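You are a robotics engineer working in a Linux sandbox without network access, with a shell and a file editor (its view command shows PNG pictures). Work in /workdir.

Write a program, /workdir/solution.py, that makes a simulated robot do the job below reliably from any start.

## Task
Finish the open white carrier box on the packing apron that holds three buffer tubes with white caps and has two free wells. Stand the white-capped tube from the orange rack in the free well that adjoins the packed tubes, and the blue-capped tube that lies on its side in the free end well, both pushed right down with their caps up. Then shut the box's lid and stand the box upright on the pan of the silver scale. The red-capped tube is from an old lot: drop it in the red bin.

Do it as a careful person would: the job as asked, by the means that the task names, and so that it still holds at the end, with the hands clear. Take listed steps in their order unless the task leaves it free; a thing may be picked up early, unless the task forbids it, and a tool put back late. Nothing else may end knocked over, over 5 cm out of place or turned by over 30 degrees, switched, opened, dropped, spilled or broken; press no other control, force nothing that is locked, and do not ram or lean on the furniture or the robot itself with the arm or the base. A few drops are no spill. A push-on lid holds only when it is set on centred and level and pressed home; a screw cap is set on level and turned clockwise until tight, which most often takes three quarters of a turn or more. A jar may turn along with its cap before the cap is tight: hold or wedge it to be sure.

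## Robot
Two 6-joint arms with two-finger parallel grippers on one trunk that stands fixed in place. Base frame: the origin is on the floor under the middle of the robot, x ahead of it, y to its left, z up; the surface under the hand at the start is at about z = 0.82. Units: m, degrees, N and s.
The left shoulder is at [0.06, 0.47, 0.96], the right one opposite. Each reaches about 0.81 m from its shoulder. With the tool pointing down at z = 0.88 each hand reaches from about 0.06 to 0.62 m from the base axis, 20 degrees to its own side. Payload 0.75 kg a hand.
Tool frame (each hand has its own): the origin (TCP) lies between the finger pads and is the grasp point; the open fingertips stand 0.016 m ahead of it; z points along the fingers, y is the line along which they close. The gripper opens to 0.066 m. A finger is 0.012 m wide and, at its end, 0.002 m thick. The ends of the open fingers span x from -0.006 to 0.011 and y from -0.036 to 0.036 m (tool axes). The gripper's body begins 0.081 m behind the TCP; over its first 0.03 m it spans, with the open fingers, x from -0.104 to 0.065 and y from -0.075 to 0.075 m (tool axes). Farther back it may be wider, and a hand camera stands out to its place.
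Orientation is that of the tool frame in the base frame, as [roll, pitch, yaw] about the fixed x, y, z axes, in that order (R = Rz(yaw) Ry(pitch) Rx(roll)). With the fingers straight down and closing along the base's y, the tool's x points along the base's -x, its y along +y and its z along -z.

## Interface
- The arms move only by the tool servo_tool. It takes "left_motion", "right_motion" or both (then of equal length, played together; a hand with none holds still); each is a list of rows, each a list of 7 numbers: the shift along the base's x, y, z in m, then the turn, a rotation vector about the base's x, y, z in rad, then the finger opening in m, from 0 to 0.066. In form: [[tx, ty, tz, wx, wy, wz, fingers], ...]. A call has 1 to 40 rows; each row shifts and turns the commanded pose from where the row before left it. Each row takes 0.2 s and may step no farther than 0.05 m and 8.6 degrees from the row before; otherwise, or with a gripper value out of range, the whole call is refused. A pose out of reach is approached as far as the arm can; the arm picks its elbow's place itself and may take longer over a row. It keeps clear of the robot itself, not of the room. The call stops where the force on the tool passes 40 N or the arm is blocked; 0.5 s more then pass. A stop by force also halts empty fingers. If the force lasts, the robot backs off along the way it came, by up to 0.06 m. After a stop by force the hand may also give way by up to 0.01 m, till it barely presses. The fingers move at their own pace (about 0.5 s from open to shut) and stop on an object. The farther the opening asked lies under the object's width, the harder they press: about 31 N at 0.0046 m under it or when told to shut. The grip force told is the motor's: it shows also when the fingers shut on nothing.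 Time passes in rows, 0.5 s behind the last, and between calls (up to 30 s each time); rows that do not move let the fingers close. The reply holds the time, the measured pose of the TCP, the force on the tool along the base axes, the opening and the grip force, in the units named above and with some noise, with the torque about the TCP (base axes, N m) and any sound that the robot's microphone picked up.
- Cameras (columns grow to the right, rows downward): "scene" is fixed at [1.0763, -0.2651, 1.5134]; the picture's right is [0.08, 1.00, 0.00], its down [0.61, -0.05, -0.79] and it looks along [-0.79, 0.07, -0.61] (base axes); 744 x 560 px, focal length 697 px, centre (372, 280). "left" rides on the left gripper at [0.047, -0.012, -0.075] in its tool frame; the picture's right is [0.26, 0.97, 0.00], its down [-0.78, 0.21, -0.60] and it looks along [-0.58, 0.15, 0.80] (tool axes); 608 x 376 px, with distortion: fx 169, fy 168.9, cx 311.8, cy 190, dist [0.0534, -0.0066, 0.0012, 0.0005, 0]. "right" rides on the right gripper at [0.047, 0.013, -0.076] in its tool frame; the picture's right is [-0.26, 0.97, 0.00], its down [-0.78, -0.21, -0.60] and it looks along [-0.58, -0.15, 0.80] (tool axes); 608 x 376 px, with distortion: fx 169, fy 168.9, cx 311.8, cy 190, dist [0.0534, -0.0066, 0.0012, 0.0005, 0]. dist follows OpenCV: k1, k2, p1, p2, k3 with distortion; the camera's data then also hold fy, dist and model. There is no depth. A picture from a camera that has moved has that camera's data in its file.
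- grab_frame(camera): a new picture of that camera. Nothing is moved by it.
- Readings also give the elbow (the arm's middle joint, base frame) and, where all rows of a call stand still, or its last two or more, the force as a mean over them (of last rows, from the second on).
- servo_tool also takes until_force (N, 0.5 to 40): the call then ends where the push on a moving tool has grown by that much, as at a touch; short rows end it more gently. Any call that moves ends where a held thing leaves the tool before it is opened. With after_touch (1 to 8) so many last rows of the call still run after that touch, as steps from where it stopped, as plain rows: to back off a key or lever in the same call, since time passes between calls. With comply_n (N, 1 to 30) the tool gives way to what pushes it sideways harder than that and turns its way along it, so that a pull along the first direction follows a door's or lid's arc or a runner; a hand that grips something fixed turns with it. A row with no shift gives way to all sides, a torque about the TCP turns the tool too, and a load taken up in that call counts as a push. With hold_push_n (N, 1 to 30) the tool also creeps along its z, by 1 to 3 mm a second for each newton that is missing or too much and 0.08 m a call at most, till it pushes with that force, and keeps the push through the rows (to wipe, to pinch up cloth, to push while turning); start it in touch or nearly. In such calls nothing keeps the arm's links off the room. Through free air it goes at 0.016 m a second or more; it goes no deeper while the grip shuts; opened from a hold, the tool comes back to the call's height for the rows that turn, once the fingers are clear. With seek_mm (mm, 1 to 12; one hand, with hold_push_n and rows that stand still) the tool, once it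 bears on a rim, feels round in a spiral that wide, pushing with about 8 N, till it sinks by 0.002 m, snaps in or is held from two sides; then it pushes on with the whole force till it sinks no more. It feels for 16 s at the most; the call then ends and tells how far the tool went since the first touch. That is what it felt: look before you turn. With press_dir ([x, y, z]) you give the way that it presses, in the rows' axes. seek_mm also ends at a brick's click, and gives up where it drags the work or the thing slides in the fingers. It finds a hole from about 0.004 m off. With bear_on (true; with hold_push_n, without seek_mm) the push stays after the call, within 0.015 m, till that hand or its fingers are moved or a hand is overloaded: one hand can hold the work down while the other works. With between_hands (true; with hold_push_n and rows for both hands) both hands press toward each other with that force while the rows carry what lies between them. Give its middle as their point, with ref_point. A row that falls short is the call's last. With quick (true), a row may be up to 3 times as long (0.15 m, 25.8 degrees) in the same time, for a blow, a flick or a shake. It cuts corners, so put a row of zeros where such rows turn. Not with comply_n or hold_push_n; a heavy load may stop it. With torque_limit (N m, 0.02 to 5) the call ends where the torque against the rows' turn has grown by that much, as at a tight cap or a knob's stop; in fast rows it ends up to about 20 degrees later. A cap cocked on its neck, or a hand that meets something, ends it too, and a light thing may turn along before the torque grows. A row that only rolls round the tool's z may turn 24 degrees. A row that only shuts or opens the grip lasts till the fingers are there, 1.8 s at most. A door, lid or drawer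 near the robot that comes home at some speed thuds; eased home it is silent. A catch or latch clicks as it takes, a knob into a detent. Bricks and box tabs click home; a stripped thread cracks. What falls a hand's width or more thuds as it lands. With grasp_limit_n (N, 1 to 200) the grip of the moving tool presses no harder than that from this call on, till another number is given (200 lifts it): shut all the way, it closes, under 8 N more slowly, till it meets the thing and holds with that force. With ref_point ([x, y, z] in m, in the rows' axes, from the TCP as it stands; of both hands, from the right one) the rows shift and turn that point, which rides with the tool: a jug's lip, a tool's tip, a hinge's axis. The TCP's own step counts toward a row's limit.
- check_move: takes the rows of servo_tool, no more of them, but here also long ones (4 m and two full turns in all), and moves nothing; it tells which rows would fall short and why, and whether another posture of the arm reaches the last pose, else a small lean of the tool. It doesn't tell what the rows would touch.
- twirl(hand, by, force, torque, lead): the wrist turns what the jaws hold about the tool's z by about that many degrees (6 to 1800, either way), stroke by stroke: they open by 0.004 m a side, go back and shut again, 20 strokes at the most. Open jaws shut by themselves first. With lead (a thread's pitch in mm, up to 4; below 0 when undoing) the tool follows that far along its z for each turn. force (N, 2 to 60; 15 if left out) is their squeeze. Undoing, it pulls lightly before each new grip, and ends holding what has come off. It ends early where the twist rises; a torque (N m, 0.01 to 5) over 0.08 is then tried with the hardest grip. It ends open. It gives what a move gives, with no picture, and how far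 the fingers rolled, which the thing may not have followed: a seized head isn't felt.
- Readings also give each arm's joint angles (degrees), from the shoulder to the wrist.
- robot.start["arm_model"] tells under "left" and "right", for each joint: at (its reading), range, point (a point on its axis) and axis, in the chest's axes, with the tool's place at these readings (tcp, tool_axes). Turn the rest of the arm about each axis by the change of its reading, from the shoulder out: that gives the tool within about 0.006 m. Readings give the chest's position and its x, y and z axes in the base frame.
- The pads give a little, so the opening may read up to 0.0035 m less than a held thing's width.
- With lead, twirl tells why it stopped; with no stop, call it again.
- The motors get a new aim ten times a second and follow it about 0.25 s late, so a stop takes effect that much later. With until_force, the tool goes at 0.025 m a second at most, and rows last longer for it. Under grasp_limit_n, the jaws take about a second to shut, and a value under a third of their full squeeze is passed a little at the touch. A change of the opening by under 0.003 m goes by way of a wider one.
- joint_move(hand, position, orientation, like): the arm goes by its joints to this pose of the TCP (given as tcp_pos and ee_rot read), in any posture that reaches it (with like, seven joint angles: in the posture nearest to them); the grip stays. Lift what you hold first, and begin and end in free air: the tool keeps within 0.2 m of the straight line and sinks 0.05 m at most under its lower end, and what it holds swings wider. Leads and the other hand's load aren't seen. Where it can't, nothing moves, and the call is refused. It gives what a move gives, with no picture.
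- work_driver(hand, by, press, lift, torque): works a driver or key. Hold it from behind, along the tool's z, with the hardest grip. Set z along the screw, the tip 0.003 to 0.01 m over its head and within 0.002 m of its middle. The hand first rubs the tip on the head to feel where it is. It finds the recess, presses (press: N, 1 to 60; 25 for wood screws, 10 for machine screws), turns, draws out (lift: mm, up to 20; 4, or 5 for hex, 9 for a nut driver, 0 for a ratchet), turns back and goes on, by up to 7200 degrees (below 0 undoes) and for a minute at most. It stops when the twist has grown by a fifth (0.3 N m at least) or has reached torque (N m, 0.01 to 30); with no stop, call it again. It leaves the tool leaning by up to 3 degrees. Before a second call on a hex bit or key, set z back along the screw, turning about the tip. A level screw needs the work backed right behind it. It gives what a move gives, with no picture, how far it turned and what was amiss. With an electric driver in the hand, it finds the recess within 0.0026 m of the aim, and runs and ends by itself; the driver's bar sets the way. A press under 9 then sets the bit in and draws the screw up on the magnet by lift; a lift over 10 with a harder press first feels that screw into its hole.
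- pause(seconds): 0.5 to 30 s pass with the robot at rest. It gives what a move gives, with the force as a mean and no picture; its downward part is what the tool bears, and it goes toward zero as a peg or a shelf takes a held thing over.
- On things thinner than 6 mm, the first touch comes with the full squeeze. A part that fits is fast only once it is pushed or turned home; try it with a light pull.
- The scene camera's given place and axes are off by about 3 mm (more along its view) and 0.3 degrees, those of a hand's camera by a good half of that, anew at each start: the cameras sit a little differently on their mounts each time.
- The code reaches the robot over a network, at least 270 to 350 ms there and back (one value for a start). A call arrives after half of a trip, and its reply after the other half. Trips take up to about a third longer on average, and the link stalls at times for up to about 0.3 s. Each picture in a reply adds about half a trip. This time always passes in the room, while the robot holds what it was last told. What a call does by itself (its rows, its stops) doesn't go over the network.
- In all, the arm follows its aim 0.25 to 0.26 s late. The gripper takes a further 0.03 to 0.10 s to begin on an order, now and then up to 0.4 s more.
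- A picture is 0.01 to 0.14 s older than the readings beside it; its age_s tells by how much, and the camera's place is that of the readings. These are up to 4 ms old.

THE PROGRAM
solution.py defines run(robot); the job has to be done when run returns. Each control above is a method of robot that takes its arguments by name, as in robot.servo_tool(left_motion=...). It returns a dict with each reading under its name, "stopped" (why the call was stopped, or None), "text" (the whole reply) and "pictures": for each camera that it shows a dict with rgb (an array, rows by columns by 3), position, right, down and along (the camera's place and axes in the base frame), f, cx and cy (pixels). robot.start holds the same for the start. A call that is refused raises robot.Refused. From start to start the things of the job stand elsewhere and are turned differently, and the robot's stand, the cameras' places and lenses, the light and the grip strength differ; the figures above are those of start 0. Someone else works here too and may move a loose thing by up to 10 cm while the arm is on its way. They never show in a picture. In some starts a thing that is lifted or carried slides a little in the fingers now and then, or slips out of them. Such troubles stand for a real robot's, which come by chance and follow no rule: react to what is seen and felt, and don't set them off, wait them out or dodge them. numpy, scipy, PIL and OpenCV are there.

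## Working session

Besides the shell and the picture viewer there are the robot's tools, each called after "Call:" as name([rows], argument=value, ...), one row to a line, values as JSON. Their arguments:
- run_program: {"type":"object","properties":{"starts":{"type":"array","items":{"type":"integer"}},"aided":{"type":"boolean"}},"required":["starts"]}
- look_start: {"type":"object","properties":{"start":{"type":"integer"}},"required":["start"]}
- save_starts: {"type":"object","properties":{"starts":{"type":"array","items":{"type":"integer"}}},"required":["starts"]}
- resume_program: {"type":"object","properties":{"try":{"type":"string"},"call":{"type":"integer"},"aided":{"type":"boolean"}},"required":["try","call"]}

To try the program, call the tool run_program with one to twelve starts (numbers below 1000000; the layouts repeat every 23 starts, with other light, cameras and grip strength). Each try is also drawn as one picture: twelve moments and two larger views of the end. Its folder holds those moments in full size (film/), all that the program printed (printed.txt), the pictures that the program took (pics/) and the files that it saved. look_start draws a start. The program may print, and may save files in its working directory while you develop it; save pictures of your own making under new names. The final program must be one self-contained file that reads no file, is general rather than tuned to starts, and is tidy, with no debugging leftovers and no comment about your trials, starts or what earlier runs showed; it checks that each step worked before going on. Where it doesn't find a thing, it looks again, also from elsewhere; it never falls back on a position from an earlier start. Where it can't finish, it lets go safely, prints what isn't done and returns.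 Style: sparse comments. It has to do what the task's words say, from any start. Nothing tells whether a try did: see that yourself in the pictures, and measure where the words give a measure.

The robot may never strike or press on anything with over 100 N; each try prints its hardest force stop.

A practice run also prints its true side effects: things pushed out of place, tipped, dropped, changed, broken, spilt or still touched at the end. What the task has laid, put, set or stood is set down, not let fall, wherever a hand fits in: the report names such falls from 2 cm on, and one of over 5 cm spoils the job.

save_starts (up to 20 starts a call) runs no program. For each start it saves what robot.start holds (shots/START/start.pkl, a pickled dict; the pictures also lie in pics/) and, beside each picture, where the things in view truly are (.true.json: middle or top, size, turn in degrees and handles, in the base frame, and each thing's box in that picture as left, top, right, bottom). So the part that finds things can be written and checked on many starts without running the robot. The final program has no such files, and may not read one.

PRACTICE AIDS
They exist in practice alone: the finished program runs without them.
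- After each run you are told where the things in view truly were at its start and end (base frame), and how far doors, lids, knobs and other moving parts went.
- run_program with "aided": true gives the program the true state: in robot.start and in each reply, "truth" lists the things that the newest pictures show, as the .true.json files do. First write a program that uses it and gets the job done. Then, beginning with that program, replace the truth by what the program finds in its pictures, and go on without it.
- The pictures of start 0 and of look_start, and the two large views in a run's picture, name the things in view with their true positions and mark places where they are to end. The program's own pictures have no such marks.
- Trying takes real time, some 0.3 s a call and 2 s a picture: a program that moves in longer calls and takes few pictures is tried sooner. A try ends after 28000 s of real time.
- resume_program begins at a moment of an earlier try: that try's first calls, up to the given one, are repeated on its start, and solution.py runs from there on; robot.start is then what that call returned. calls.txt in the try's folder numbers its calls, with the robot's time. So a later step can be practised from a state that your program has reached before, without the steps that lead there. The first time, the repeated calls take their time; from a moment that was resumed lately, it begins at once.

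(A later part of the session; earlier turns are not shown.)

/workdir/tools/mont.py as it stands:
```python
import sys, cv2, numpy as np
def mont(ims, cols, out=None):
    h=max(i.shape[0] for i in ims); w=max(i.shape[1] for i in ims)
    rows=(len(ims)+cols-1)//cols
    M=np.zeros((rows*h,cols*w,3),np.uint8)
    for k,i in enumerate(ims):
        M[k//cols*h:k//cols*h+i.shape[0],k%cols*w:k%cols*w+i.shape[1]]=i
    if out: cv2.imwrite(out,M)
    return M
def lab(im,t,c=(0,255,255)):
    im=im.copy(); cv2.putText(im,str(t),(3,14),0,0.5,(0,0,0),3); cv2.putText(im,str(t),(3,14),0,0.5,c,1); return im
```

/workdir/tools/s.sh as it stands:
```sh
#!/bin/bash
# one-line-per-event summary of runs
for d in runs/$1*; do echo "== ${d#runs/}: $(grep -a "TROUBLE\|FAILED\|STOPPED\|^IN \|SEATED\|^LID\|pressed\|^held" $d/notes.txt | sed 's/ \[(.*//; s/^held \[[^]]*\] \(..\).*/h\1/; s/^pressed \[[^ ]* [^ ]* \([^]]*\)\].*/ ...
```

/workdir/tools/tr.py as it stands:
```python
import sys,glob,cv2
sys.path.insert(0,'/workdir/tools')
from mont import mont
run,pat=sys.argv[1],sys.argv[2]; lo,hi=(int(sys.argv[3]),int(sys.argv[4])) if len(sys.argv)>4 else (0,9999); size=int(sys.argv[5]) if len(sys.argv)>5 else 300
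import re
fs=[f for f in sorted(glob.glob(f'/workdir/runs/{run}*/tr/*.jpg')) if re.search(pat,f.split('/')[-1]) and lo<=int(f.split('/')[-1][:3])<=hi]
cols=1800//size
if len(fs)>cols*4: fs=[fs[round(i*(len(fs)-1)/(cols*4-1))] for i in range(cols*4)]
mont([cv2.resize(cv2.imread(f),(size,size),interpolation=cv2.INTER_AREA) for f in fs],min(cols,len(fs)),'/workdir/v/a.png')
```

Call:
run_program(starts=[135,181,204,227,120], aided=true)

```text
start 135: the program ran to its end; ended at 527 s after 187 calls; force stops 0; side effects: none; picture: runs/035_start135/film.png
truly, at the start (base frame, m): packed small tube middle [0.636, 0.138, 0.846], turned -90.0 degrees; fourth well of the carrier box in dial pocket 3 top [0.4, 0.315, 0.822], turned -90.0 degrees; loose small tube middle [0.433, 0.177, 0.826], turned 0.0 degrees; last well of the carrier box in dial pocket 3 top [0.4, 0.3, 0.822], turned -90.0 degrees; box lid middle [0.417, 0.33, 0.883], turned to 120.0 degrees (shut 0.0, open 115.0); carrier box middle [0.4, 0.33, 0.845], turned -90.0 degrees; check scale pan top [0.368, 0.07, 0.838], turned -90.0 degrees; red-capped old-lot tube middle [0.53, -0.081, 0.83], turned -101.0 degrees; reject bin middle [0.303, -0.179, 0.855], turned 35.0 degrees; print button middle [0.513, -0.315, 0.9], slid to -0.0 (shut 0.0, open 0.004); label printer plug middle [0.602, -0.477, 0.872], turned -90.0 degrees; label printer cord middle [0.546, -0.422, 0.831]; shipping carton left flap middle [0.462, -0.719, 0.904], turned to 7.0 degrees (shut -90.0, open 60.0); printer lid middle [0.591, -0.285, 0.902], turned to -0.0 degrees (shut 0.0, open 105.0); packed small tube middle [0.4, 0.36, 0.845], turned -90.0 degrees; label printer middle [0.551, -0.285, 0.857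], turned -90.0 degrees
truly, at the end (base frame, m): fourth well of the carrier box in dial pocket 3 top [0.367, 0.082, 0.84], turned 90.0 degrees; last well of the carrier box in dial pocket 3 top [0.367, 0.097, 0.84], turned 90.0 degrees; box lid middle [0.369, 0.067, 0.889], turned to -0.0 degrees (shut 0.0, open 115.0); carrier box middle [0.367, 0.067, 0.863], turned 90.0 degrees; check scale pan top [0.368, 0.07, 0.838], turned -90.0 degrees; red-capped old-lot tube middle [0.329, -0.204, 0.83], turned -149.0 degrees; reject bin middle [0.303, -0.179, 0.855], turned 35.0 degrees; print button middle [0.513, -0.315, 0.9], slid to -0.0 (shut 0.0, open 0.004); shipping carton front flap middle [0.415, -0.797, 0.909], turned to 6.0 degrees (shut -90.0, open 60.0); check button middle [0.546, 0.649, 0.895], slid to -0.0 (shut 0.0, open 0.004); label printer cord middle [0.546, -0.422, 0.831]; label printer plug middle [0.602, -0.477, 0.872], turned -90.0 degrees
truly, parts that move: box lid turns from 0 (shut) to 115 (open) degrees: 120 at the start, -0 to 120.1 on the way, -0 at the end; print button slides from 0 (shut) to 4 (open) mm: -0 at the start, -0 to -0 on the way, -0 at the end; shipping carton left flap turns from -90 (shut) to 60 (open) degrees: 7 at the start, 7 to 7 on the way, 7 at the end; printer lid turns from 0 (shut) to 105 (open) degrees: -0 at the start, -0 to -0 on the way, -0 at the end; box lid turns from 0 (shut) to 115 (open) degrees: 120 at the start, 120 to 120 on the way, 120 at the end; box lid turns from 0 (shut) to 115 (open) degrees: 120 at the start, 120 to 120 on the way, 120 at the end; check scale tare button slides from 0 (shut) to 2 (open) mm: -0 at the start, -0 to -0 on the way, -0 at the end; top drawer slides from 0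 (shut) to 340 (open) mm: 0 at the start, 0 to 0 on the way, 0 at the end

start 181: the program ran to its end; ended at 579 s after 209 calls; force stops 0; side effects: none; picture: runs/035_start181/film.png
truly, at the start (base frame, m): packed small tube middle [0.636, 0.138, 0.846], turned -90.0 degrees; fourth well of the carrier box in dial pocket 3 top [0.4, 0.315, 0.822], turned -90.0 degrees; loose small tube middle [0.433, 0.177, 0.826], turned 0.0 degrees; last well of the carrier box in dial pocket 3 top [0.4, 0.3, 0.822], turned -90.0 degrees; box lid middle [0.417, 0.33, 0.883], turned to 120.0 degrees (shut 0.0, open 115.0); carrier box middle [0.4, 0.33, 0.845], turned -90.0 degrees; check scale pan top [0.368, 0.07, 0.838], turned -90.0 degrees; red-capped old-lot tube middle [0.53, -0.081, 0.83], turned -101.0 degrees; reject bin middle [0.303, -0.179, 0.855], turned 35.0 degrees; packed small tube middle [0.4, 0.36, 0.845], turned -90.0 degrees; packed small tube middle [0.4, 0.345, 0.845], turned -53.0 degrees; packed small tube middle [0.4, 0.33, 0.845], turned -16.0 degrees; print button middle [0.513, -0.315, 0.9], slid to -0.0 (shut 0.0, open 0.004); label printer plug middle [0.602, -0.477, 0.872], turned -90.0 degrees; label printer cord middle [0.546, -0.422, 0.831]; box lid middle [0.567, 0.25, 0.889], turned to 120.0 degrees (shut 0.0, open 115.0)
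truly, at the end (base frame, m): fourth well of the carrier box in dial pocket 3 top [0.369, 0.053, 0.84], turned -91.0 degrees; last well of the carrier box in dial pocket 3 top [0.369, 0.038, 0.84], turned -91.0 degrees; box lid middle [0.367, 0.068, 0.889], turned to -0.0 degrees (shut 0.0, open 115.0); carrier box middle [0.369, 0.068, 0.863], turned -91.0 degrees; check scale pan top [0.368, 0.07, 0.838], turned -90.0 degrees; red-capped old-lot tube middle [0.318, -0.211, 0.83], turned -169.0 degrees; reject bin middle [0.303, -0.179, 0.855], turned 35.0 degrees; shipping carton left flap middle [0.462, -0.719, 0.904], turned to 7.0 degrees (shut -90.0, open 60.0); print button middle [0.513, -0.315, 0.9], slid to -0.0 (shut 0.0, open 0.004); shipping carton front flap middle [0.415, -0.797, 0.909], turned to 6.0 degrees (shut -90.0, open 60.0); check button middle [0.546, 0.649, 0.895], slid to -0.0 (shut 0.0, open 0.004); label printer cord middle [0.546, -0.422, 0.831]
truly, parts that move: box lid turns from 0 (shut) to 115 (open) degrees: 120 at the start, 120 to 120 on the way, 120 at the end; print button slides from 0 (shut) to 4 (open) mm: -0 at the start, -0 to -0 on the way, -0 at the end; box lid turns from 0 (shut) to 115 (open) degrees: 120 at the start, 120 to 120 on the way, 120 at the end; check button slides from 0 (shut) to 4 (open) mm: -0 at the start, -0 to -0 on the way, -0 at the end; check scale tare button slides from 0 (shut) to 2 (open) mm: -0 at the start, -0 to -0 on the way, -0 at the end; top drawer slides from 0 (shut) to 340 (open) mm: 0 at the start, 0 to 0 on the way, 0 at the end; box lid turns from 0 (shut) to 115 (open) degrees: 120 at the start, 112.5 to 120.1 on the way, 112.5 at the end; box lid turns from 0 (shut) to 115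 (open) degrees: 120 at the start, 120 to 120.1 on the way, 120.1 at the end

start 204: the program ran to its end; ended at 497 s after 172 calls; force stops 0; side effects: none; picture: runs/035_start204/film.png
truly, at the start (base frame, m): packed small tube middle [0.636, 0.138, 0.846], turned -90.0 degrees; fourth well of the carrier box in dial pocket 3 top [0.4, 0.315, 0.822], turned -90.0 degrees; loose small tube middle [0.433, 0.177, 0.826], turned 0.0 degrees; last well of the carrier box in dial pocket 3 top [0.4, 0.3, 0.822], turned -90.0 degrees; box lid middle [0.417, 0.33, 0.883], turned to 120.0 degrees (shut 0.0, open 115.0); carrier box middle [0.4, 0.33, 0.845], turned -90.0 degrees; check scale pan top [0.368, 0.07, 0.838], turned -90.0 degrees; red-capped old-lot tube middle [0.53, -0.081, 0.83], turned -101.0 degrees; reject bin middle [0.303, -0.179, 0.855], turned 35.0 degrees; print button middle [0.513, -0.315, 0.9], slid to -0.0 (shut 0.0, open 0.004); label printer plug middle [0.602, -0.477, 0.872], turned -90.0 degrees; label printer cord middle [0.546, -0.422, 0.831]; shipping carton left flap middle [0.462, -0.719, 0.904], turned to 7.0 degrees (shut -90.0, open 60.0); printer lid middle [0.591, -0.285, 0.902], turned to -0.0 degrees (shut 0.0, open 105.0); label printer middle [0.551, -0.285, 0.857], turned -90.0 degrees; packed small tube middle [0.4, 0.36, 0.845], turned -90.0 degrees
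truly, at the end (base frame, m): fourth well of the carrier box in dial pocket 3 top [0.367, 0.084, 0.84], turned 90.0 degrees; last well of the carrier box in dial pocket 3 top [0.367, 0.099, 0.84], turned 90.0 degrees; box lid middle [0.369, 0.069, 0.889], turned to -0.0 degrees (shut 0.0, open 115.0); carrier box middle [0.367, 0.069, 0.863], turned 90.0 degrees; check scale pan top [0.368, 0.07, 0.838], turned -90.0 degrees; red-capped old-lot tube middle [0.332, -0.199, 0.83], turned -149.0 degrees; reject bin middle [0.303, -0.179, 0.855], turned 35.0 degrees; shipping carton left flap middle [0.462, -0.719, 0.904], turned to 7.0 degrees (shut -90.0, open 60.0); print button middle [0.513, -0.315, 0.9], slid to -0.0 (shut 0.0, open 0.004); shipping carton front flap middle [0.415, -0.797, 0.909], turned to 6.0 degrees (shut -90.0, open 60.0); label printer cord middle [0.546, -0.422, 0.831]; label printer plug middle [0.602, -0.477, 0.872], turned -90.0 degrees
truly, parts that move: box lid turns from 0 (shut) to 115 (open) degrees: 120 at the start, -0 to 120.1 on the way, -0 at the end; print button slides from 0 (shut) to 4 (open) mm: -0 at the start, -0 to -0 on the way, -0 at the end; shipping carton left flap turns from -90 (shut) to 60 (open) degrees: 7 at the start, 7 to 7 on the way, 7 at the end; printer lid turns from 0 (shut) to 105 (open) degrees: -0 at the start, -0 to -0 on the way, -0 at the end; box lid turns from 0 (shut) to 115 (open) degrees: 120 at the start, 120 to 120 on the way, 120 at the end; box lid turns from 0 (shut) to 115 (open) degrees: 120 at the start, 120 to 120 on the way, 120 at the end; check scale tare button slides from 0 (shut) to 2 (open) mm: -0 at the start, -0 to -0 on the way, -0 at the end; top drawer slides from 0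 (shut) to 340 (open) mm: 0 at the start, 0 to 0 on the way, 0 at the end

start 227: the program ran to its end; ended at 546 s after 208 calls; force stops 0; side effects: none; picture: runs/035_start227/film.png
truly, at the start (base frame, m): packed small tube middle [0.636, 0.138, 0.846], turned -90.0 degrees; fourth well of the carrier box in dial pocket 3 top [0.4, 0.315, 0.822], turned -90.0 degrees; loose small tube middle [0.433, 0.177, 0.826], turned 0.0 degrees; last well of the carrier box in dial pocket 3 top [0.4, 0.3, 0.822], turned -90.0 degrees; box lid middle [0.417, 0.33, 0.883], turned to 120.0 degrees (shut 0.0, open 115.0); carrier box middle [0.4, 0.33, 0.845], turned -90.0 degrees; check scale pan top [0.368, 0.07, 0.838], turned -90.0 degrees; red-capped old-lot tube middle [0.53, -0.081, 0.83], turned -101.0 degrees; reject bin middle [0.303, -0.179, 0.855], turned 35.0 degrees; packed small tube middle [0.4, 0.36, 0.845], turned -90.0 degrees; packed small tube middle [0.4, 0.345, 0.845], turned -53.0 degrees; packed small tube middle [0.4, 0.33, 0.845], turned -16.0 degrees; check scale tare button middle [0.292, 0.025, 0.839], slid to -0.0 (shut 0.0, open 0.002); check scale middle [0.35, 0.07, 0.829], turned -90.0 degrees; box lid middle [0.567, 0.25, 0.889], turned to 120.0 degrees (shut 0.0, open 115.0); carrier box middle [0.55, 0.25, 0.851], turned -90.0 degrees
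truly, at the end (base frame, m): fourth well of the carrier box in dial pocket 3 top [0.368, 0.054, 0.84], turned -90.0 degrees; last well of the carrier box in dial pocket 3 top [0.368, 0.039, 0.84], turned -90.0 degrees; box lid middle [0.365, 0.069, 0.889], turned to -0.0 degrees (shut 0.0, open 115.0); carrier box middle [0.368, 0.069, 0.863], turned -90.0 degrees; check scale pan top [0.368, 0.07, 0.838], turned -90.0 degrees; red-capped old-lot tube middle [0.283, -0.148, 0.83], turned 28.0 degrees; reject bin middle [0.303, -0.179, 0.855], turned 35.0 degrees; shipping carton left flap middle [0.462, -0.719, 0.904], turned to 7.0 degrees (shut -90.0, open 60.0); print button middle [0.513, -0.315, 0.9], slid to -0.0 (shut 0.0, open 0.004); shipping carton front flap middle [0.414, -0.797, 0.909], turned to 6.0 degrees (shut -90.0, open 60.0); label printer cord middle [0.545, -0.423, 0.831]; label printer plug middle [0.602, -0.478, 0.872], turned -90.0 degrees
truly, parts that move: box lid turns from 0 (shut) to 115 (open) degrees: 120 at the start, 120 to 120 on the way, 120 at the end; check scale tare button slides from 0 (shut) to 2 (open) mm: -0 at the start, -0 to -0 on the way, -0 at the end; box lid turns from 0 (shut) to 115 (open) degrees: 120 at the start, 120 to 120 on the way, 120 at the end; box lid turns from 0 (shut) to 115 (open) degrees: 120 at the start, -0 to 120.1 on the way, -0 at the end; print button slides from 0 (shut) to 4 (open) mm: -0 at the start, -0 to -0 on the way, -0 at the end; shipping carton front flap turns from -90 (shut) to 60 (open) degrees: 6 at the start, 6 to 6 on the way, 6 at the end; top drawer slides from 0 (shut) to 340 (open) mm: 0 at the start, 0 to 0 on the way, 0 at the end; box lid turns from 0 (shut) to 115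 (open) degrees: 120 at the start, 120 to 120.1 on the way, 120.1 at the end

start 120: the program ran to its end; ended at 504 s after 183 calls; force stops 0; side effects: none; picture: runs/035_start120/film.png
truly, at the start (base frame, m): packed small tube middle [0.636, -0.062, 0.846], turned -90.0 degrees; fourth well of the carrier box in dial pocket 3 top [0.4, 0.115, 0.822], turned -90.0 degrees; loose small tube middle [0.433, -0.023, 0.826], turned 0.0 degrees; last well of the carrier box in dial pocket 3 top [0.4, 0.1, 0.822], turned -90.0 degrees; box lid middle [0.417, 0.13, 0.883], turned to 120.0 degrees (shut 0.0, open 115.0); carrier box middle [0.4, 0.13, 0.845], turned -90.0 degrees; check scale pan top [0.368, -0.13, 0.838], turned -90.0 degrees; red-capped old-lot tube middle [0.53, -0.281, 0.83], turned -101.0 degrees; reject bin middle [0.274, -0.382, 0.855], turned 9.0 degrees; packed small tube middle [0.4, 0.13, 0.845], turned -16.0 degrees; packed small tube middle [0.4, 0.145, 0.845], turned -53.0 degrees; packed small tube middle [0.4, 0.16, 0.845], turned -90.0 degrees; check scale tare button middle [0.292, -0.175, 0.839], slid to -0.0 (shut 0.0, open 0.002); check scale middle [0.35, -0.13, 0.829], turned -90.0 degrees; box lid middle [0.567, 0.05, 0.889], turned to 120.0 degrees (shut 0.0, open 115.0); carrier box middle [0.55, 0.05, 0.851], turned -90.0 degrees
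truly, at the end (base frame, m): fourth well of the carrier box in dial pocket 3 top [0.373, -0.148, 0.84], turned -81.0 degrees; last well of the carrier box in dial pocket 3 top [0.375, -0.163, 0.84], turned -81.0 degrees; box lid middle [0.368, -0.134, 0.889], turned to -0.0 degrees (shut 0.0, open 115.0); carrier box middle [0.37, -0.133, 0.863], turned -81.0 degrees; check scale pan top [0.368, -0.13, 0.838], turned -90.0 degrees; red-capped old-lot tube middle [0.263, -0.369, 0.83], turned 6.0 degrees; reject bin middle [0.274, -0.382, 0.855], turned 9.0 degrees; print button middle [0.513, -0.515, 0.9], slid to -0.0 (shut 0.0, open 0.004); check scale tare button middle [0.292, -0.175, 0.839], slid to -0.0 (shut 0.0, open 0.002); printer lid middle [0.591, -0.485, 0.902], turned to -0.0 degrees (shut 0.0, open 105.0); label printer middle [0.551, -0.485, 0.857], turned -90.0 degrees
truly, parts that move: box lid turns from 0 (shut) to 115 (open) degrees: 120 at the start, 120 to 120 on the way, 120 at the end; check scale tare button slides from 0 (shut) to 2 (open) mm: -0 at the start, -0 to -0 on the way, -0 at the end; box lid turns from 0 (shut) to 115 (open) degrees: 120 at the start, 120 to 120 on the way, 120 at the end; check button slides from 0 (shut) to 4 (open) mm: -0 at the start, -0 to -0 on the way, -0 at the end; top drawer slides from 0 (shut) to 340 (open) mm: 0 at the start, 0 to 0 on the way, 0 at the end; print button slides from 0 (shut) to 4 (open) mm: -0 at the start, -0 to -0 on the way, -0 at the end; box lid turns from 0 (shut) to 115 (open) degrees: 120 at the start, -0 to 120.1 on the way, -0 at the end; reset button slides from 0 (shut) to 4 (open) mm: -0 at the start, -0 to -0 on the way, -0 at the end
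```

```bash
cd /workdir; tools/s.sh 035; for d in runs/035*; do echo "== $d"; grep -a "together [bw][lh]\|^tip\|^IN after" $d/notes.txt | sed 's/ \[(.*//' | cut -c1-80 | awk '/together/{t=$0; next} /^tip/{if(t!="")print t, $0; t=""; next} {print}'; done; cat runs/035*/printed.txt
```

```text
== 035_start120: h55;in1;S0.85 tint 0.03 proud 0.4;h76;in1;S0.55 tint 0.41 proud 0.9;LID [0.75 0.36 0.22 0.22];p52.3;LID [0.64 0.54 0.28];h86;bin208
== 035_start135: h37;in1;S0.87 tint 0.04 proud 0.5;h74;in2;S0.46 tint 0.45 proud 0.4;LID [0.71 0.26 0.22 0.22];p52.5;LID [0.65 0.55 0.29];h11;bin142
== 035_start181: h36;in2;S0.82 tint -0.00 proud 0.7;h74;in1;S0.51 tint 0.49 proud 1.3;LID [0.69 0.26 0.23 0.24];p53.5;LID [0.63 0.53 0.27];TROUBLE Lost('the red-capped tube is not where it was') 183;h12;bin144
== 035_start204: h36;in1;S0.81 tint 0.03 proud 0.5;h74;in1;S0.47 tint 0.49 proud 1.2;LID [0.72 0.26 0.16 0.18];p52.0;LID [0.67 0.58 0.3 ];h12;bin164
== 035_start227: h36;in1;S0.76 tint 0.02 proud -0.1;h75;in3;S0.52 tint 0.42 proud -1.7;LID [0.71 0.27 0.19 0.2 ];p53.0;LID [0.6  0.52 0.28];h12;bin210
== runs/035_start120
  together white-capped tube [0.87 0.82 0.81] tip [-1.2 -0.5 62.3] [-7.3 -6.7] held [2.9 -0.1 8.5]
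IN after 1
  together blue-capped tube [0.55 0.54 0.61] tip [-0.9 -1.0 61.4] [-9.5 -7.5] held [3.1 0.1 9.6]
IN after 1
== runs/035_start135
  together white-capped tube [0.71 0.66 0.5 ] tip [-1.3 1.1 57.3] [-6.8 -6.5] held [3.2 0.1 11.5]
IN after 1
  together blue-capped tube [0.67 0.52 0.61] tip [-1.9 0.5 58.7] [-6.  -5.9] held [4.0 0.0 12.5]
  together blue-capped tube [0.69 0.14 0.39] tip [0.7 -0.5 61.1] [-7.  -5.6] held [4.0 0.0 12.4]
IN after 2
== runs/035_start181
  together white-capped tube [0.76 0.72 0.67] tip [0.2 -0.2 58.2] [-7.3 -6.2] held [3.6 0.1 9.1]
  together white-capped tube [0.14 0.18 0.6 ] tip [1.2 -1.9 66.5] [-9.6 -5.2] held [4.3 0.2 7.3]
IN after 2
  together blue-capped tube [0.6  0.47 0.54] tip [-1.3 0.1 59.5] [-5.7 -5.5] held [4.5 -0.1 13.3]
IN after 1
== runs/035_start204
  together white-capped tube [0.64 0.59 0.54] tip [-1.2 0.7 58.0] [-6.9 -6.7] held [2.1 -0.0 10.6]
IN after 1
  together blue-capped tube [0.73 0.14 0.66] tip [-1.3 -0.3 59.2] [-6.3 -5.7] held [4.0 -0.1 12.4]
IN after 1
== runs/035_start227
  together white-capped tube [0.76 0.76 0.7 ] tip [-2.5 -1.0 59.4] [-8.4 -5.7] held [3.6 0.1 8.9]
IN after 1
  together blue-capped tube [0.61 0.63 0.46] tip [-3.7 -3.3 61.0] [-8.7 -6.5] held [5.5 -0.3 9.1]
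  together blue-capped tube [0.48 0.2  0.44] tip [-1.4 -1.7 59.9] [-6.4 -5.4] held [5.6 -0.4 8.5]
  together blue-capped tube [0.58 0.35 0.52] tip [3.1 0.3 58.6] [-10.7  -7.8] held [5.5 -0.5 9.0]
IN after 3
```

```bash
cd /workdir && sed -n '/STEP stand the blue/,/STEP shut/p' runs/035_start227/notes.txt | grep -a "^tip\|blue\|TROUBLE\|watch\|^held" | cut -c1-190; python tools/tr.py 035_start227 r_blue 0 130 225
```

```text
STEP stand the blue-capped tube in its well 56 175.3
HUNT 58 s blue-capped tube 0.62 (0.437 0.157 -74) | 0.34 (0.436 0.157 -33) | 0.30 (0.434 0.157 176) | 0.15 (0.435 0.151 45)
HUNT 60 l blue-capped tube 0.74 (0.437 0.155 -83) | 0.34 (0.437 0.157 -61) | 0.33 (0.438 0.155 86) | 0.32 (0.434 0.156 172)
  see 60 l blue 0.66/0.66 n88 [0.5 -0.2 -0.1 -0.0 0.1 -0.0]  
PLAN take the blue-capped tube 1.81 ['left', 'h97 l14', '']
  see 62 l blue 0.79/0.78 n88 [0.7 -1.7 -2.5 -0.6 0.3 -0.1]  
  see 64 l blue 0.76/0.75 n88 [0.8 -0.4 -0.2 0.1 0.1 -0.0]  
  see 66 l blue 0.65/0.65 n88 [0.2 -0.1 -0.2 0.1 0.0 -0.0]  
  see 71 l blue 0.67/0.65 n54 [-0.5 0.2 -1.6 1.0 1.6 -0.0]  
held [4.7 0.1 14.0] 75.82887634879737
PLAN put the blue-capped tube in 0.55 [20]
  see 73 l blue 0.77/0.76 n54 [-0.1 0.1 -0.1 0.4 -0.5 -0.0]  
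tip [-0.2 -2.5 90.3] [-7.9 -6.5] held [4.8 0.1 13.9] [([0.398, 0.298, 0.931], 10, 35.0)] [([0.4, 0.331, 0.845], 0, -90.0), ([0.417, 0.331, 0.883], 120.1, None)]
  see 75 l blue 0.65/0.65 n54 [-0.1 -0.1 -0.2 0.3 0.6 -0.0]  
tip [-1.1 1.9 62.9] [-6.8 -6.2] held [4.9 0.1 13.9] [([0.398, 0.301, 0.905], 10, 35.0)] [([0.4, 0.331, 0.845], 0, -90.0), ([0.417, 0.331, 0.883], 120.1, None)]
PLAN watch the box 1.91 ['', 60, 37, 135, 0.26]
  see 80 r blue 0.57/0.57 n40 [0.4 -0.0 -0.2 -0.0 0.5 0.0]  
  see 80 l blue 0.82/0.82 n54 [-0.2 -0.0 -0.1 -0.0 1.0 -0.0]  
  see 80 r blue 0.67/0.66 n37 [-5.1 0.1 1.6 0.9 -1.2 -0.0]  
  see 80 l blue 0.85/0.83 n52 [0.1 -0.6 -0.9 -0.8 -0.2 0.0]  
  see 80 l blue 0.85/0.85 n54 [-0.1 -0.1 -0.2 -0.2 2.5 0.0]  
  see 80 r blue 0.50/0.47 n40 [-2.2 0.2 0.3 0.0 0.1 -0.1]  
  together blue-capped tube [0.61 0.63 0.46]
tip [-3.7 -3.3 61.0] [-8.7 -6.5] held [5.5 -0.3 9.1] [([0.398, 0.297, 0.903], 10, 36.0)] [([0.4, 0.331, 0.845], 0, -90.0), ([0.417, 0.331, 0.883], 120.1, None)]
  see 83 r blue 0.52/0.52 n38 [-0.7 0.1 0.1 0.2 2.4 0.0]  
  see 83 l blue 0.75/0.74 n52 [0.1 -0.2 -0.1 -0.6 -1.3 0.0]  
  see 83 r blue 0.64/0.61 n42 [-6.3 -0.3 -5.1 -1.2 1.9 -0.0]  
  see 83 l blue 0.45/0.45 n58 [0.0 -0.0 1.2 -1.0 -0.3 0.0]  
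  see 83 l blue 0.82/0.82 n53 [0.1 -0.1 -0.2 -0.4 0.1 -0.0]  
  see 83 r blue 0.49/0.48 n39 [-1.8 -0.1 0.1 0.2 -1.6 -0.0]  
  together blue-capped tube [0.48 0.2  0.44]
tip [-1.4 -1.7 59.9] [-6.4 -5.4] held [5.6 -0.4 8.5] [([0.402, 0.3, 0.902], 8, 36.0)] [([0.4, 0.331, 0.845], 0, -90.0), ([0.417, 0.331, 0.883], 120.1, None)]
  see 86 r blue 0.56/0.56 n37 [-0.3 0.0 0.0 0.0 -0.3 0.0]  
  see 86 l blue 0.80/0.80 n42 [0.2 -0.1 -0.1 -0.3 -0.1 0.0]  
tip [0.8 0.0 49.7] [-8.3 -5.9] held [5.7 -0.4 8.4] [([0.405, 0.301, 0.893], 10, 36.0)] [([0.402, 0.331, 0.846], 3, -90.0), ([0.421, 0.331, 0.882], 120.1, None)]
  see 93 r blue 0.63/0.63 n18 [-0.2 0.1 0.0 0.0 0.1 0.0]  
  see 93 l blue 0.59/0.59 n23 [0.1 -0.1 -0.1 -0.1 0.0 0.0]  
tip [-1.8 -0.5 36.6] [-7.4 -5.8] held [5.7 -0.5 8.4] [([0.405, 0.301, 0.881], 9, 36.0)] [([0.403, 0.331, 0.846], 4, -89.0), ([0.422, 0.331, 0.882], 120.1, None)]
  see 96 r blue 0.58/0.57 n17 [0.2 0.3 0.5 0.0 -0.2 0.0]  
  see 96 l blue 0.58/0.57 n23 [0.1 -0.0 -0.1 -0.0 -0.0 0.0]  
tip [1.1 1.2 36.5] [-7.5 -6.3] held [5.7 -0.5 8.6] [([0.408, 0.303, 0.881], 9, 37.0)] [([0.404, 0.331, 0.847], 7, -89.0), ([0.426, 0.331, 0.882], 120.1, None)]
  see 102 r blue 0.80/0.80 n15 [0.3 0.4 0.8 0.1 -0.3 0.1]  
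  see 102 l blue 0.60/0.60 n25 [0.1 -0.1 -0.1 -0.1 -0.0 0.0]  
tip [1.4 0.4 37.4] [-7.6 -6.2] held [5.7 -0.5 8.8] [([0.408, 0.301, 0.881], 9, 37.0)] [([0.404, 0.331, 0.847], 6, -89.0), ([0.426, 0.331, 0.882], 120.2, None)]
  see 107 r blue 0.72/0.71 n20 [-0.2 0.2 0.2 0.1 0.2 0.0]  
  see 107 l blue 0.60/0.60 n23 [0.1 -0.1 -0.1 -0.1 -0.0 0.0]  
tip [-0.8 0.3 34.7] [-3.9  0.5] held [5.7 -0.5 8.7] [([0.409, 0.301, 0.877], 3, 37.0)] [([0.405, 0.329, 0.845], 0, -87.0), ([0.422, 0.329, 0.883], 120.3, None)]
  see 110 r blue 0.55/0.54 n40 [0.8 -0.2 -0.3 -0.3 -3.9 -0.0]  
  see 110 l blue 0.82/0.82 n52 [-0.2 0.0 0.4 0.2 -0.4 0.0]  
  see 110 r blue 0.65/0.64 n35 [2.0 0.0 3.1 0.9 6.7 0.0]  
  see 110 l blue 0.64/0.57 n53 [0.1 -0.3 -3.0 -0.8 -2.5 0.0]  
  see 110 l blue 0.84/0.84 n51 [-0.4 -0.1 0.3 0.2 -5.3 -0.0]  
  see 110 r blue 0.54/0.54 n39 [0.6 -0.2 -0.3 -0.2 0.4 -0.1]  
  together blue-capped tube [0.58 0.35 0.52]
tip [3.1 0.3 58.6] [-10.7  -7.8] held [5.5 -0.5 9.0] [([0.409, 0.298, 0.901], 9, 38.0)] [([0.405, 0.329, 0.845], 0, -87.0), ([0.422, 0.33, 0.883], 120.3, None)]
  see 113 r blue 0.56/0.56 n30 [0.3 -0.2 -0.1 -0.1 -0.7 -0.0]  
  see 113 l blue 0.85/0.85 n40 [-0.1 0.1 -0.0 0.1 -0.1 0.0]  
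tip [1.6 0.1 46.9] [-8.  -6.6] held [5.5 -0.5 9.0] [([0.408, 0.298, 0.889], 5, 39.0)] [([0.405, 0.329, 0.845], 0, -87.0), ([0.422, 0.33, 0.883], 120.3, None)]
  see 120 r blue 0.59/0.59 n19 [0.4 -0.2 -0.2 -0.1 -0.3 -0.0]  
  see 120 l blue 0.68/0.68 n29 [-0.0 0.0 0.0 -0.0 -0.0 -0.0]  
tip [0.9 -0.4 38.2] [-7.5 -6.1] held [5.5 -0.5 9.2] [([0.407, 0.298, 0.881], 5, 39.0)] [([0.405, 0.329, 0.845], 0, -87.0), ([0.422, 0.33, 0.883], 120.3, None)]
  see 125 r blue 0.59/0.59 n20 [0.1 -0.1 -0.0 -0.0 -0.2 -0.0]  
  see 125 l blue 0.59/0.59 n26 [-0.0 0.0 -0.2 -0.0 -0.1 0.0]  
tip [0.7 0.0 37.0] [-7.4 -6.4] held [5.6 -0.5 9.3] [([0.406, 0.298, 0.88], 5, 39.0)] [([0.405, 0.329, 0.845], 0, -87.0), ([0.422, 0.33, 0.883], 120.3, None)]
  see 130 r blue 0.24/0.24 n10 [-0.0 0.0 0.0 0.0 0.0 0.0]  REJECT
  see 130 l blue 0.57/0.57 n17 [0.0 0.0 -0.1 -0.0 -0.1 0.0]  
tip [-1.0 0.6 28.3] [-3.1  0. ] held [5.7 -0.5 9.3] [([0.406, 0.3, 0.871], 3, 39.0)] [([0.405, 0.328, 0.845], 0, -87.0), ([0.422, 0.329, 0.883], 120.3, None)]
```

```bash
cd /workdir && sed -n '/STEP stand the white/,/STEP stand the blue/p' runs/035_start181/notes.txt | grep -a "^tip\|white\|TROUBLE\|watch\|^held" | cut -c1-190; sed -n '/STEP stand the blue/,/STEP shut/p' runs/035_start135/notes.txt | grep -a "^tip\|TROUBLE\|watch\|^held" | cut -c1-190
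```

```text
STEP stand the white-capped tube in its well 5 50.9
  see 7 l white 0.56/0.56 n70 [0.4 0.1 0.3 0.2 -0.1 -0.0]  
PLAN take the white-capped tube 1.01 ['left', 'h-10 l35', '']
  see 9 l white 0.62/0.61 n69 [-0.1 -0.3 0.3 -0.2 -0.5 -0.1]  
  see 11 l white 0.59/0.59 n69 [-0.3 -0.1 0.3 -0.2 -0.1 0.0]  
  see 13 l white 0.65/0.65 n70 [0.0 -0.2 0.2 -0.2 -0.0 -0.0]  
  see 17 l white 0.80/0.80 n50 [0.0 0.2 0.7 -0.0 2.5 -0.0]  
held [3.5 0.1 9.7] 36.765483848509696
PLAN put the white-capped tube in 0.06 [0]
  see 19 l white 0.89/0.89 n50 [-0.0 0.2 0.0 -0.2 -0.0 -0.0]  
tip [-2.3 2.3 90.8] [-7.5 -5.7] held [3.5 0.1 9.6] [([0.393, 0.315, 0.934], 11, -79.0)] [([0.4, 0.33, 0.845], 0, -90.0), ([0.417, 0.33, 0.883], 120.0, None)]
  see 21 l white 0.80/0.79 n50 [-0.0 0.1 0.1 -0.1 0.2 -0.0]  
tip [-0.1 1.3 61.1] [-6.8 -6.9] held [3.5 0.1 9.6] [([0.396, 0.314, 0.905], 11, -79.0)] [([0.4, 0.33, 0.845], 0, -90.0), ([0.417, 0.33, 0.883], 120.0, None)]
PLAN watch the box 1.73 ['', 80, 37, 135, 0.26]
  see 26 r white 0.70/0.70 n40 [-0.5 0.1 0.1 0.1 0.1 -0.0]  
  see 26 l white 0.84/0.84 n50 [-0.1 0.1 0.2 -0.3 -0.2 -0.0]  
  see 26 r white 0.74/0.74 n40 [-2.0 0.1 -0.6 1.1 -2.2 0.0]  
  see 26 l white 0.85/0.84 n50 [0.9 0.1 1.1 -1.4 1.7 -0.0]  
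  see 26 l white 0.85/0.85 n50 [-0.9 0.1 0.6 -0.4 -0.4 -0.0]  
  see 26 r white 0.69/0.69 n40 [0.1 0.0 -0.2 0.0 -0.0 0.0]  
  together white-capped tube [0.76 0.72 0.67]
tip [0.2 -0.2 58.2] [-7.3 -6.2] held [3.6 0.1 9.1] [([0.397, 0.313, 0.901], 11, -79.0)] [([0.4, 0.33, 0.845], 0, -90.0), ([0.417, 0.33, 0.883], 120.0, None)]
  see 29 r white 0.76/0.76 n39 [-0.5 -0.1 -0.1 -0.1 0.0 0.0]  
  see 29 l white 0.94/0.93 n40 [0.0 -0.0 0.1 -0.1 0.1 -0.0]  
tip [-0.7 2.2 44.7] [-7.  -6.4] held [3.7 0.1 8.9] [([0.396, 0.315, 0.888], 11, -79.0)] [([0.4, 0.33, 0.845], 0, -90.0), ([0.417, 0.33, 0.883], 120.0, None)]
  see 36 r white 0.81/0.81 n38 [-0.2 -0.1 -0.0 0.0 -0.1 0.0]  
  see 36 l white 0.62/0.62 n29 [-0.0 -0.0 0.1 -0.0 0.0 -0.0]  
tip [0.1 0.2 35.5] [-7.2 -6.2] held [3.8 0.1 8.8] [([0.397, 0.313, 0.879], 11, -79.0)] [([0.4, 0.33, 0.845], 0, -90.0), ([0.417, 0.33, 0.883], 120.0, None)]
  see 41 r white 0.70/0.70 n34 [-0.2 -0.0 0.0 -0.0 -0.2 0.0]  
  see 41 l white 0.67/0.67 n30 [-0.0 0.0 0.1 -0.0 -0.0 -0.0]  
tip [1.0 -0.4 33.1] [-3.8  0.6] held [3.8 0.1 8.6] [([0.4, 0.315, 0.877], 6, -79.0)] [([0.401, 0.33, 0.845], 0, -90.0), ([0.418, 0.33, 0.883], 120.1, None)]
  see 44 r white 0.48/0.43 n39 [-1.8 0.2 0.6 0.2 8.6 0.0]  
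  see 44 l white 0.54/0.49 n47 [0.5 -0.1 2.0 -0.6 -1.3 0.0]  
  see 44 r white 0.52/0.51 n39 [-0.7 0.0 1.4 -0.3 11.4 0.0]  
  see 44 l white 0.55/0.53 n45 [1.1 0.1 2.3 -1.0 1.2 -0.0]  
  see 44 l white 0.82/0.82 n50 [-0.3 0.1 0.2 -0.2 -0.9 -0.0]  
  see 44 r white 0.65/0.64 n40 [-0.9 -0.1 0.4 -0.0 -0.5 -0.0]  
  together white-capped tube [0.14 0.18 0.6 ]
tip [1.2 -1.9 66.5] [-9.6 -5.2] held [4.3 0.2 7.3] [([0.398, 0.311, 0.909], 12, -79.0)] [([0.401, 0.33, 0.845], 0, -90.0), ([0.418, 0.33, 0.883], 120.1, None)]
  see 47 r white 0.76/0.76 n37 [0.1 -0.1 -0.3 -0.2 0.0 -0.0]  
  see 47 l white 0.89/0.89 n42 [0.1 -0.1 0.0 0.3 0.4 0.0]  
tip [0.8 1.2 44.0] [-6.8 -6.5] held [4.2 0.1 7.7] [([0.399, 0.314, 0.887], 11, -78.0)] [([0.401, 0.33, 0.845], 0, -90.0), ([0.418, 0.33, 0.883], 120.1, None)]
  see 54 r white 0.81/0.81 n37 [0.0 -0.0 -0.0 0.0 -0.1 -0.0]  
  see 54 l white 0.75/0.75 n34 [-0.0 0.0 0.0 -0.0 0.2 -0.0]  
tip [1.0 -0.4 37.5] [-7.4 -6.2] held [4.1 0.1 7.7] [([0.399, 0.312, 0.88], 11, -78.0)] [([0.401, 0.33, 0.845], 0, -90.0), ([0.418, 0.33, 0.883], 120.1, None)]
  see 60 r white 0.74/0.74 n34 [0.2 0.0 0.1 0.0 -0.4 -0.0]  
  see 60 l white 0.66/0.66 n28 [-0.0 0.0 0.0 -0.1 0.0 -0.0]  
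tip [-0.1 0.0 34.7] [-7.5 -6.1] held [4.1 0.2 7.7] [([0.398, 0.313, 0.877], 11, -78.0)] [([0.401, 0.33, 0.845], 0, -90.0), ([0.418, 0.33, 0.883], 120.1, None)]
  see 65 r white 0.82/0.82 n36 [0.1 -0.1 -0.2 -0.1 -0.0 -0.0]  
  see 65 l white 0.71/0.71 n34 [-0.0 0.0 0.0 0.0 0.1 -0.0]  
tip [1.2 0.8 37.4] [-7.4 -6. ] held [4.1 0.2 7.7] [([0.399, 0.314, 0.88], 11, -78.0)] [([0.401, 0.33, 0.845], 0, -90.0), ([0.418, 0.33, 0.883], 120.1, None)]
  see 70 r white 0.80/0.80 n25 [-0.1 0.0 0.1 0.0 -0.0 0.0]  
  see 70 l white 0.71/0.71 n22 [-0.0 0.0 0.0 -0.0 0.0 -0.0]  
tip [0.4 -0.1 29.1] [-3.2  0.1] held [4.1 0.2 7.6] [([0.4, 0.315, 0.872], 4, -78.0)] [([0.401, 0.33, 0.845], 0, -91.0), ([0.418, 0.33, 0.883], 120.1, None)]
held [3.5 0.0 13.2] 74.63600088535928
tip [-0.3 -1.1 91.1] [-7.5 -6.6] held [3.6 0.0 13.2] [([0.396, 0.298, 0.932], 11, 31.0)] [([0.4, 0.33, 0.845], 0, -91.0), ([0.417, 0.329, 0.883], 120.1, None)]
tip [-1.3 2.7 65.0] [-7.5 -5.8] held [3.6 0.0 13.1] [([0.396, 0.3, 0.907], 10, 31.0)] [([0.4, 0.33, 0.845], 0, -91.0), ([0.417, 0.329, 0.883], 120.1, None)]
PLAN watch the box 1.88 ['', 60, 37, 135, 0.26]
tip [-1.9 0.5 58.7] [-6.  -5.9] held [4.0 0.0 12.5] [([0.396, 0.298, 0.901], 10, 32.0)] [([0.4, 0.33, 0.845], 0, -91.0), ([0.417, 0.329, 0.883], 120.1, None)]
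tip [0.7 1.4 45.1] [-7.3 -6.5] held [4.0 0.0 12.3] [([0.398, 0.299, 0.888], 12, 32.0)] [([0.4, 0.33, 0.845], 0, -91.0), ([0.417, 0.329, 0.883], 120.1, None)]
tip [0.9 0.5 37.1] [-7.5 -6.3] held [4.0 0.0 12.2] [([0.398, 0.298, 0.88], 12, 32.0)] [([0.4, 0.33, 0.845], 0, -91.0), ([0.417, 0.329, 0.883], 120.1, None)]
tip [1.1 -0.6 33.4] [-3.8  0.9] held [4.0 0.0 12.2] [([0.401, 0.297, 0.877], 5, 33.0)] [([0.401, 0.327, 0.845], 1, -90.0), ([0.419, 0.327, 0.883], 120.1, None)]
tip [0.7 -0.5 61.1] [-7.  -5.6] held [4.0 0.0 12.4] [([0.399, 0.295, 0.904], 11, 33.0)] [([0.401, 0.327, 0.845], 0, -90.0), ([0.418, 0.327, 0.883], 120.2, None)]
tip [0.6 -0.2 46.7] [-7.6 -6.3] held [4.0 0.0 12.2] [([0.399, 0.295, 0.89], 12, 33.0)] [([0.401, 0.327, 0.845], 0, -90.0), ([0.418, 0.327, 0.883], 120.2, None)]
tip [0.5 0.1 37.3] [-7.2 -6.3] held [4.0 0.0 12.2] [([0.399, 0.295, 0.88], 11, 33.0)] [([0.401, 0.327, 0.845], 0, -90.0), ([0.418, 0.327, 0.883], 120.2, None)]
tip [-0.5 0.2 28.7] [-3.1  0. ] held [4.0 0.0 12.3] [([0.4, 0.297, 0.872], 5, 33.0)] [([0.402, 0.326, 0.845], 0, -90.0), ([0.419, 0.326, 0.883], 120.2, None)]
```

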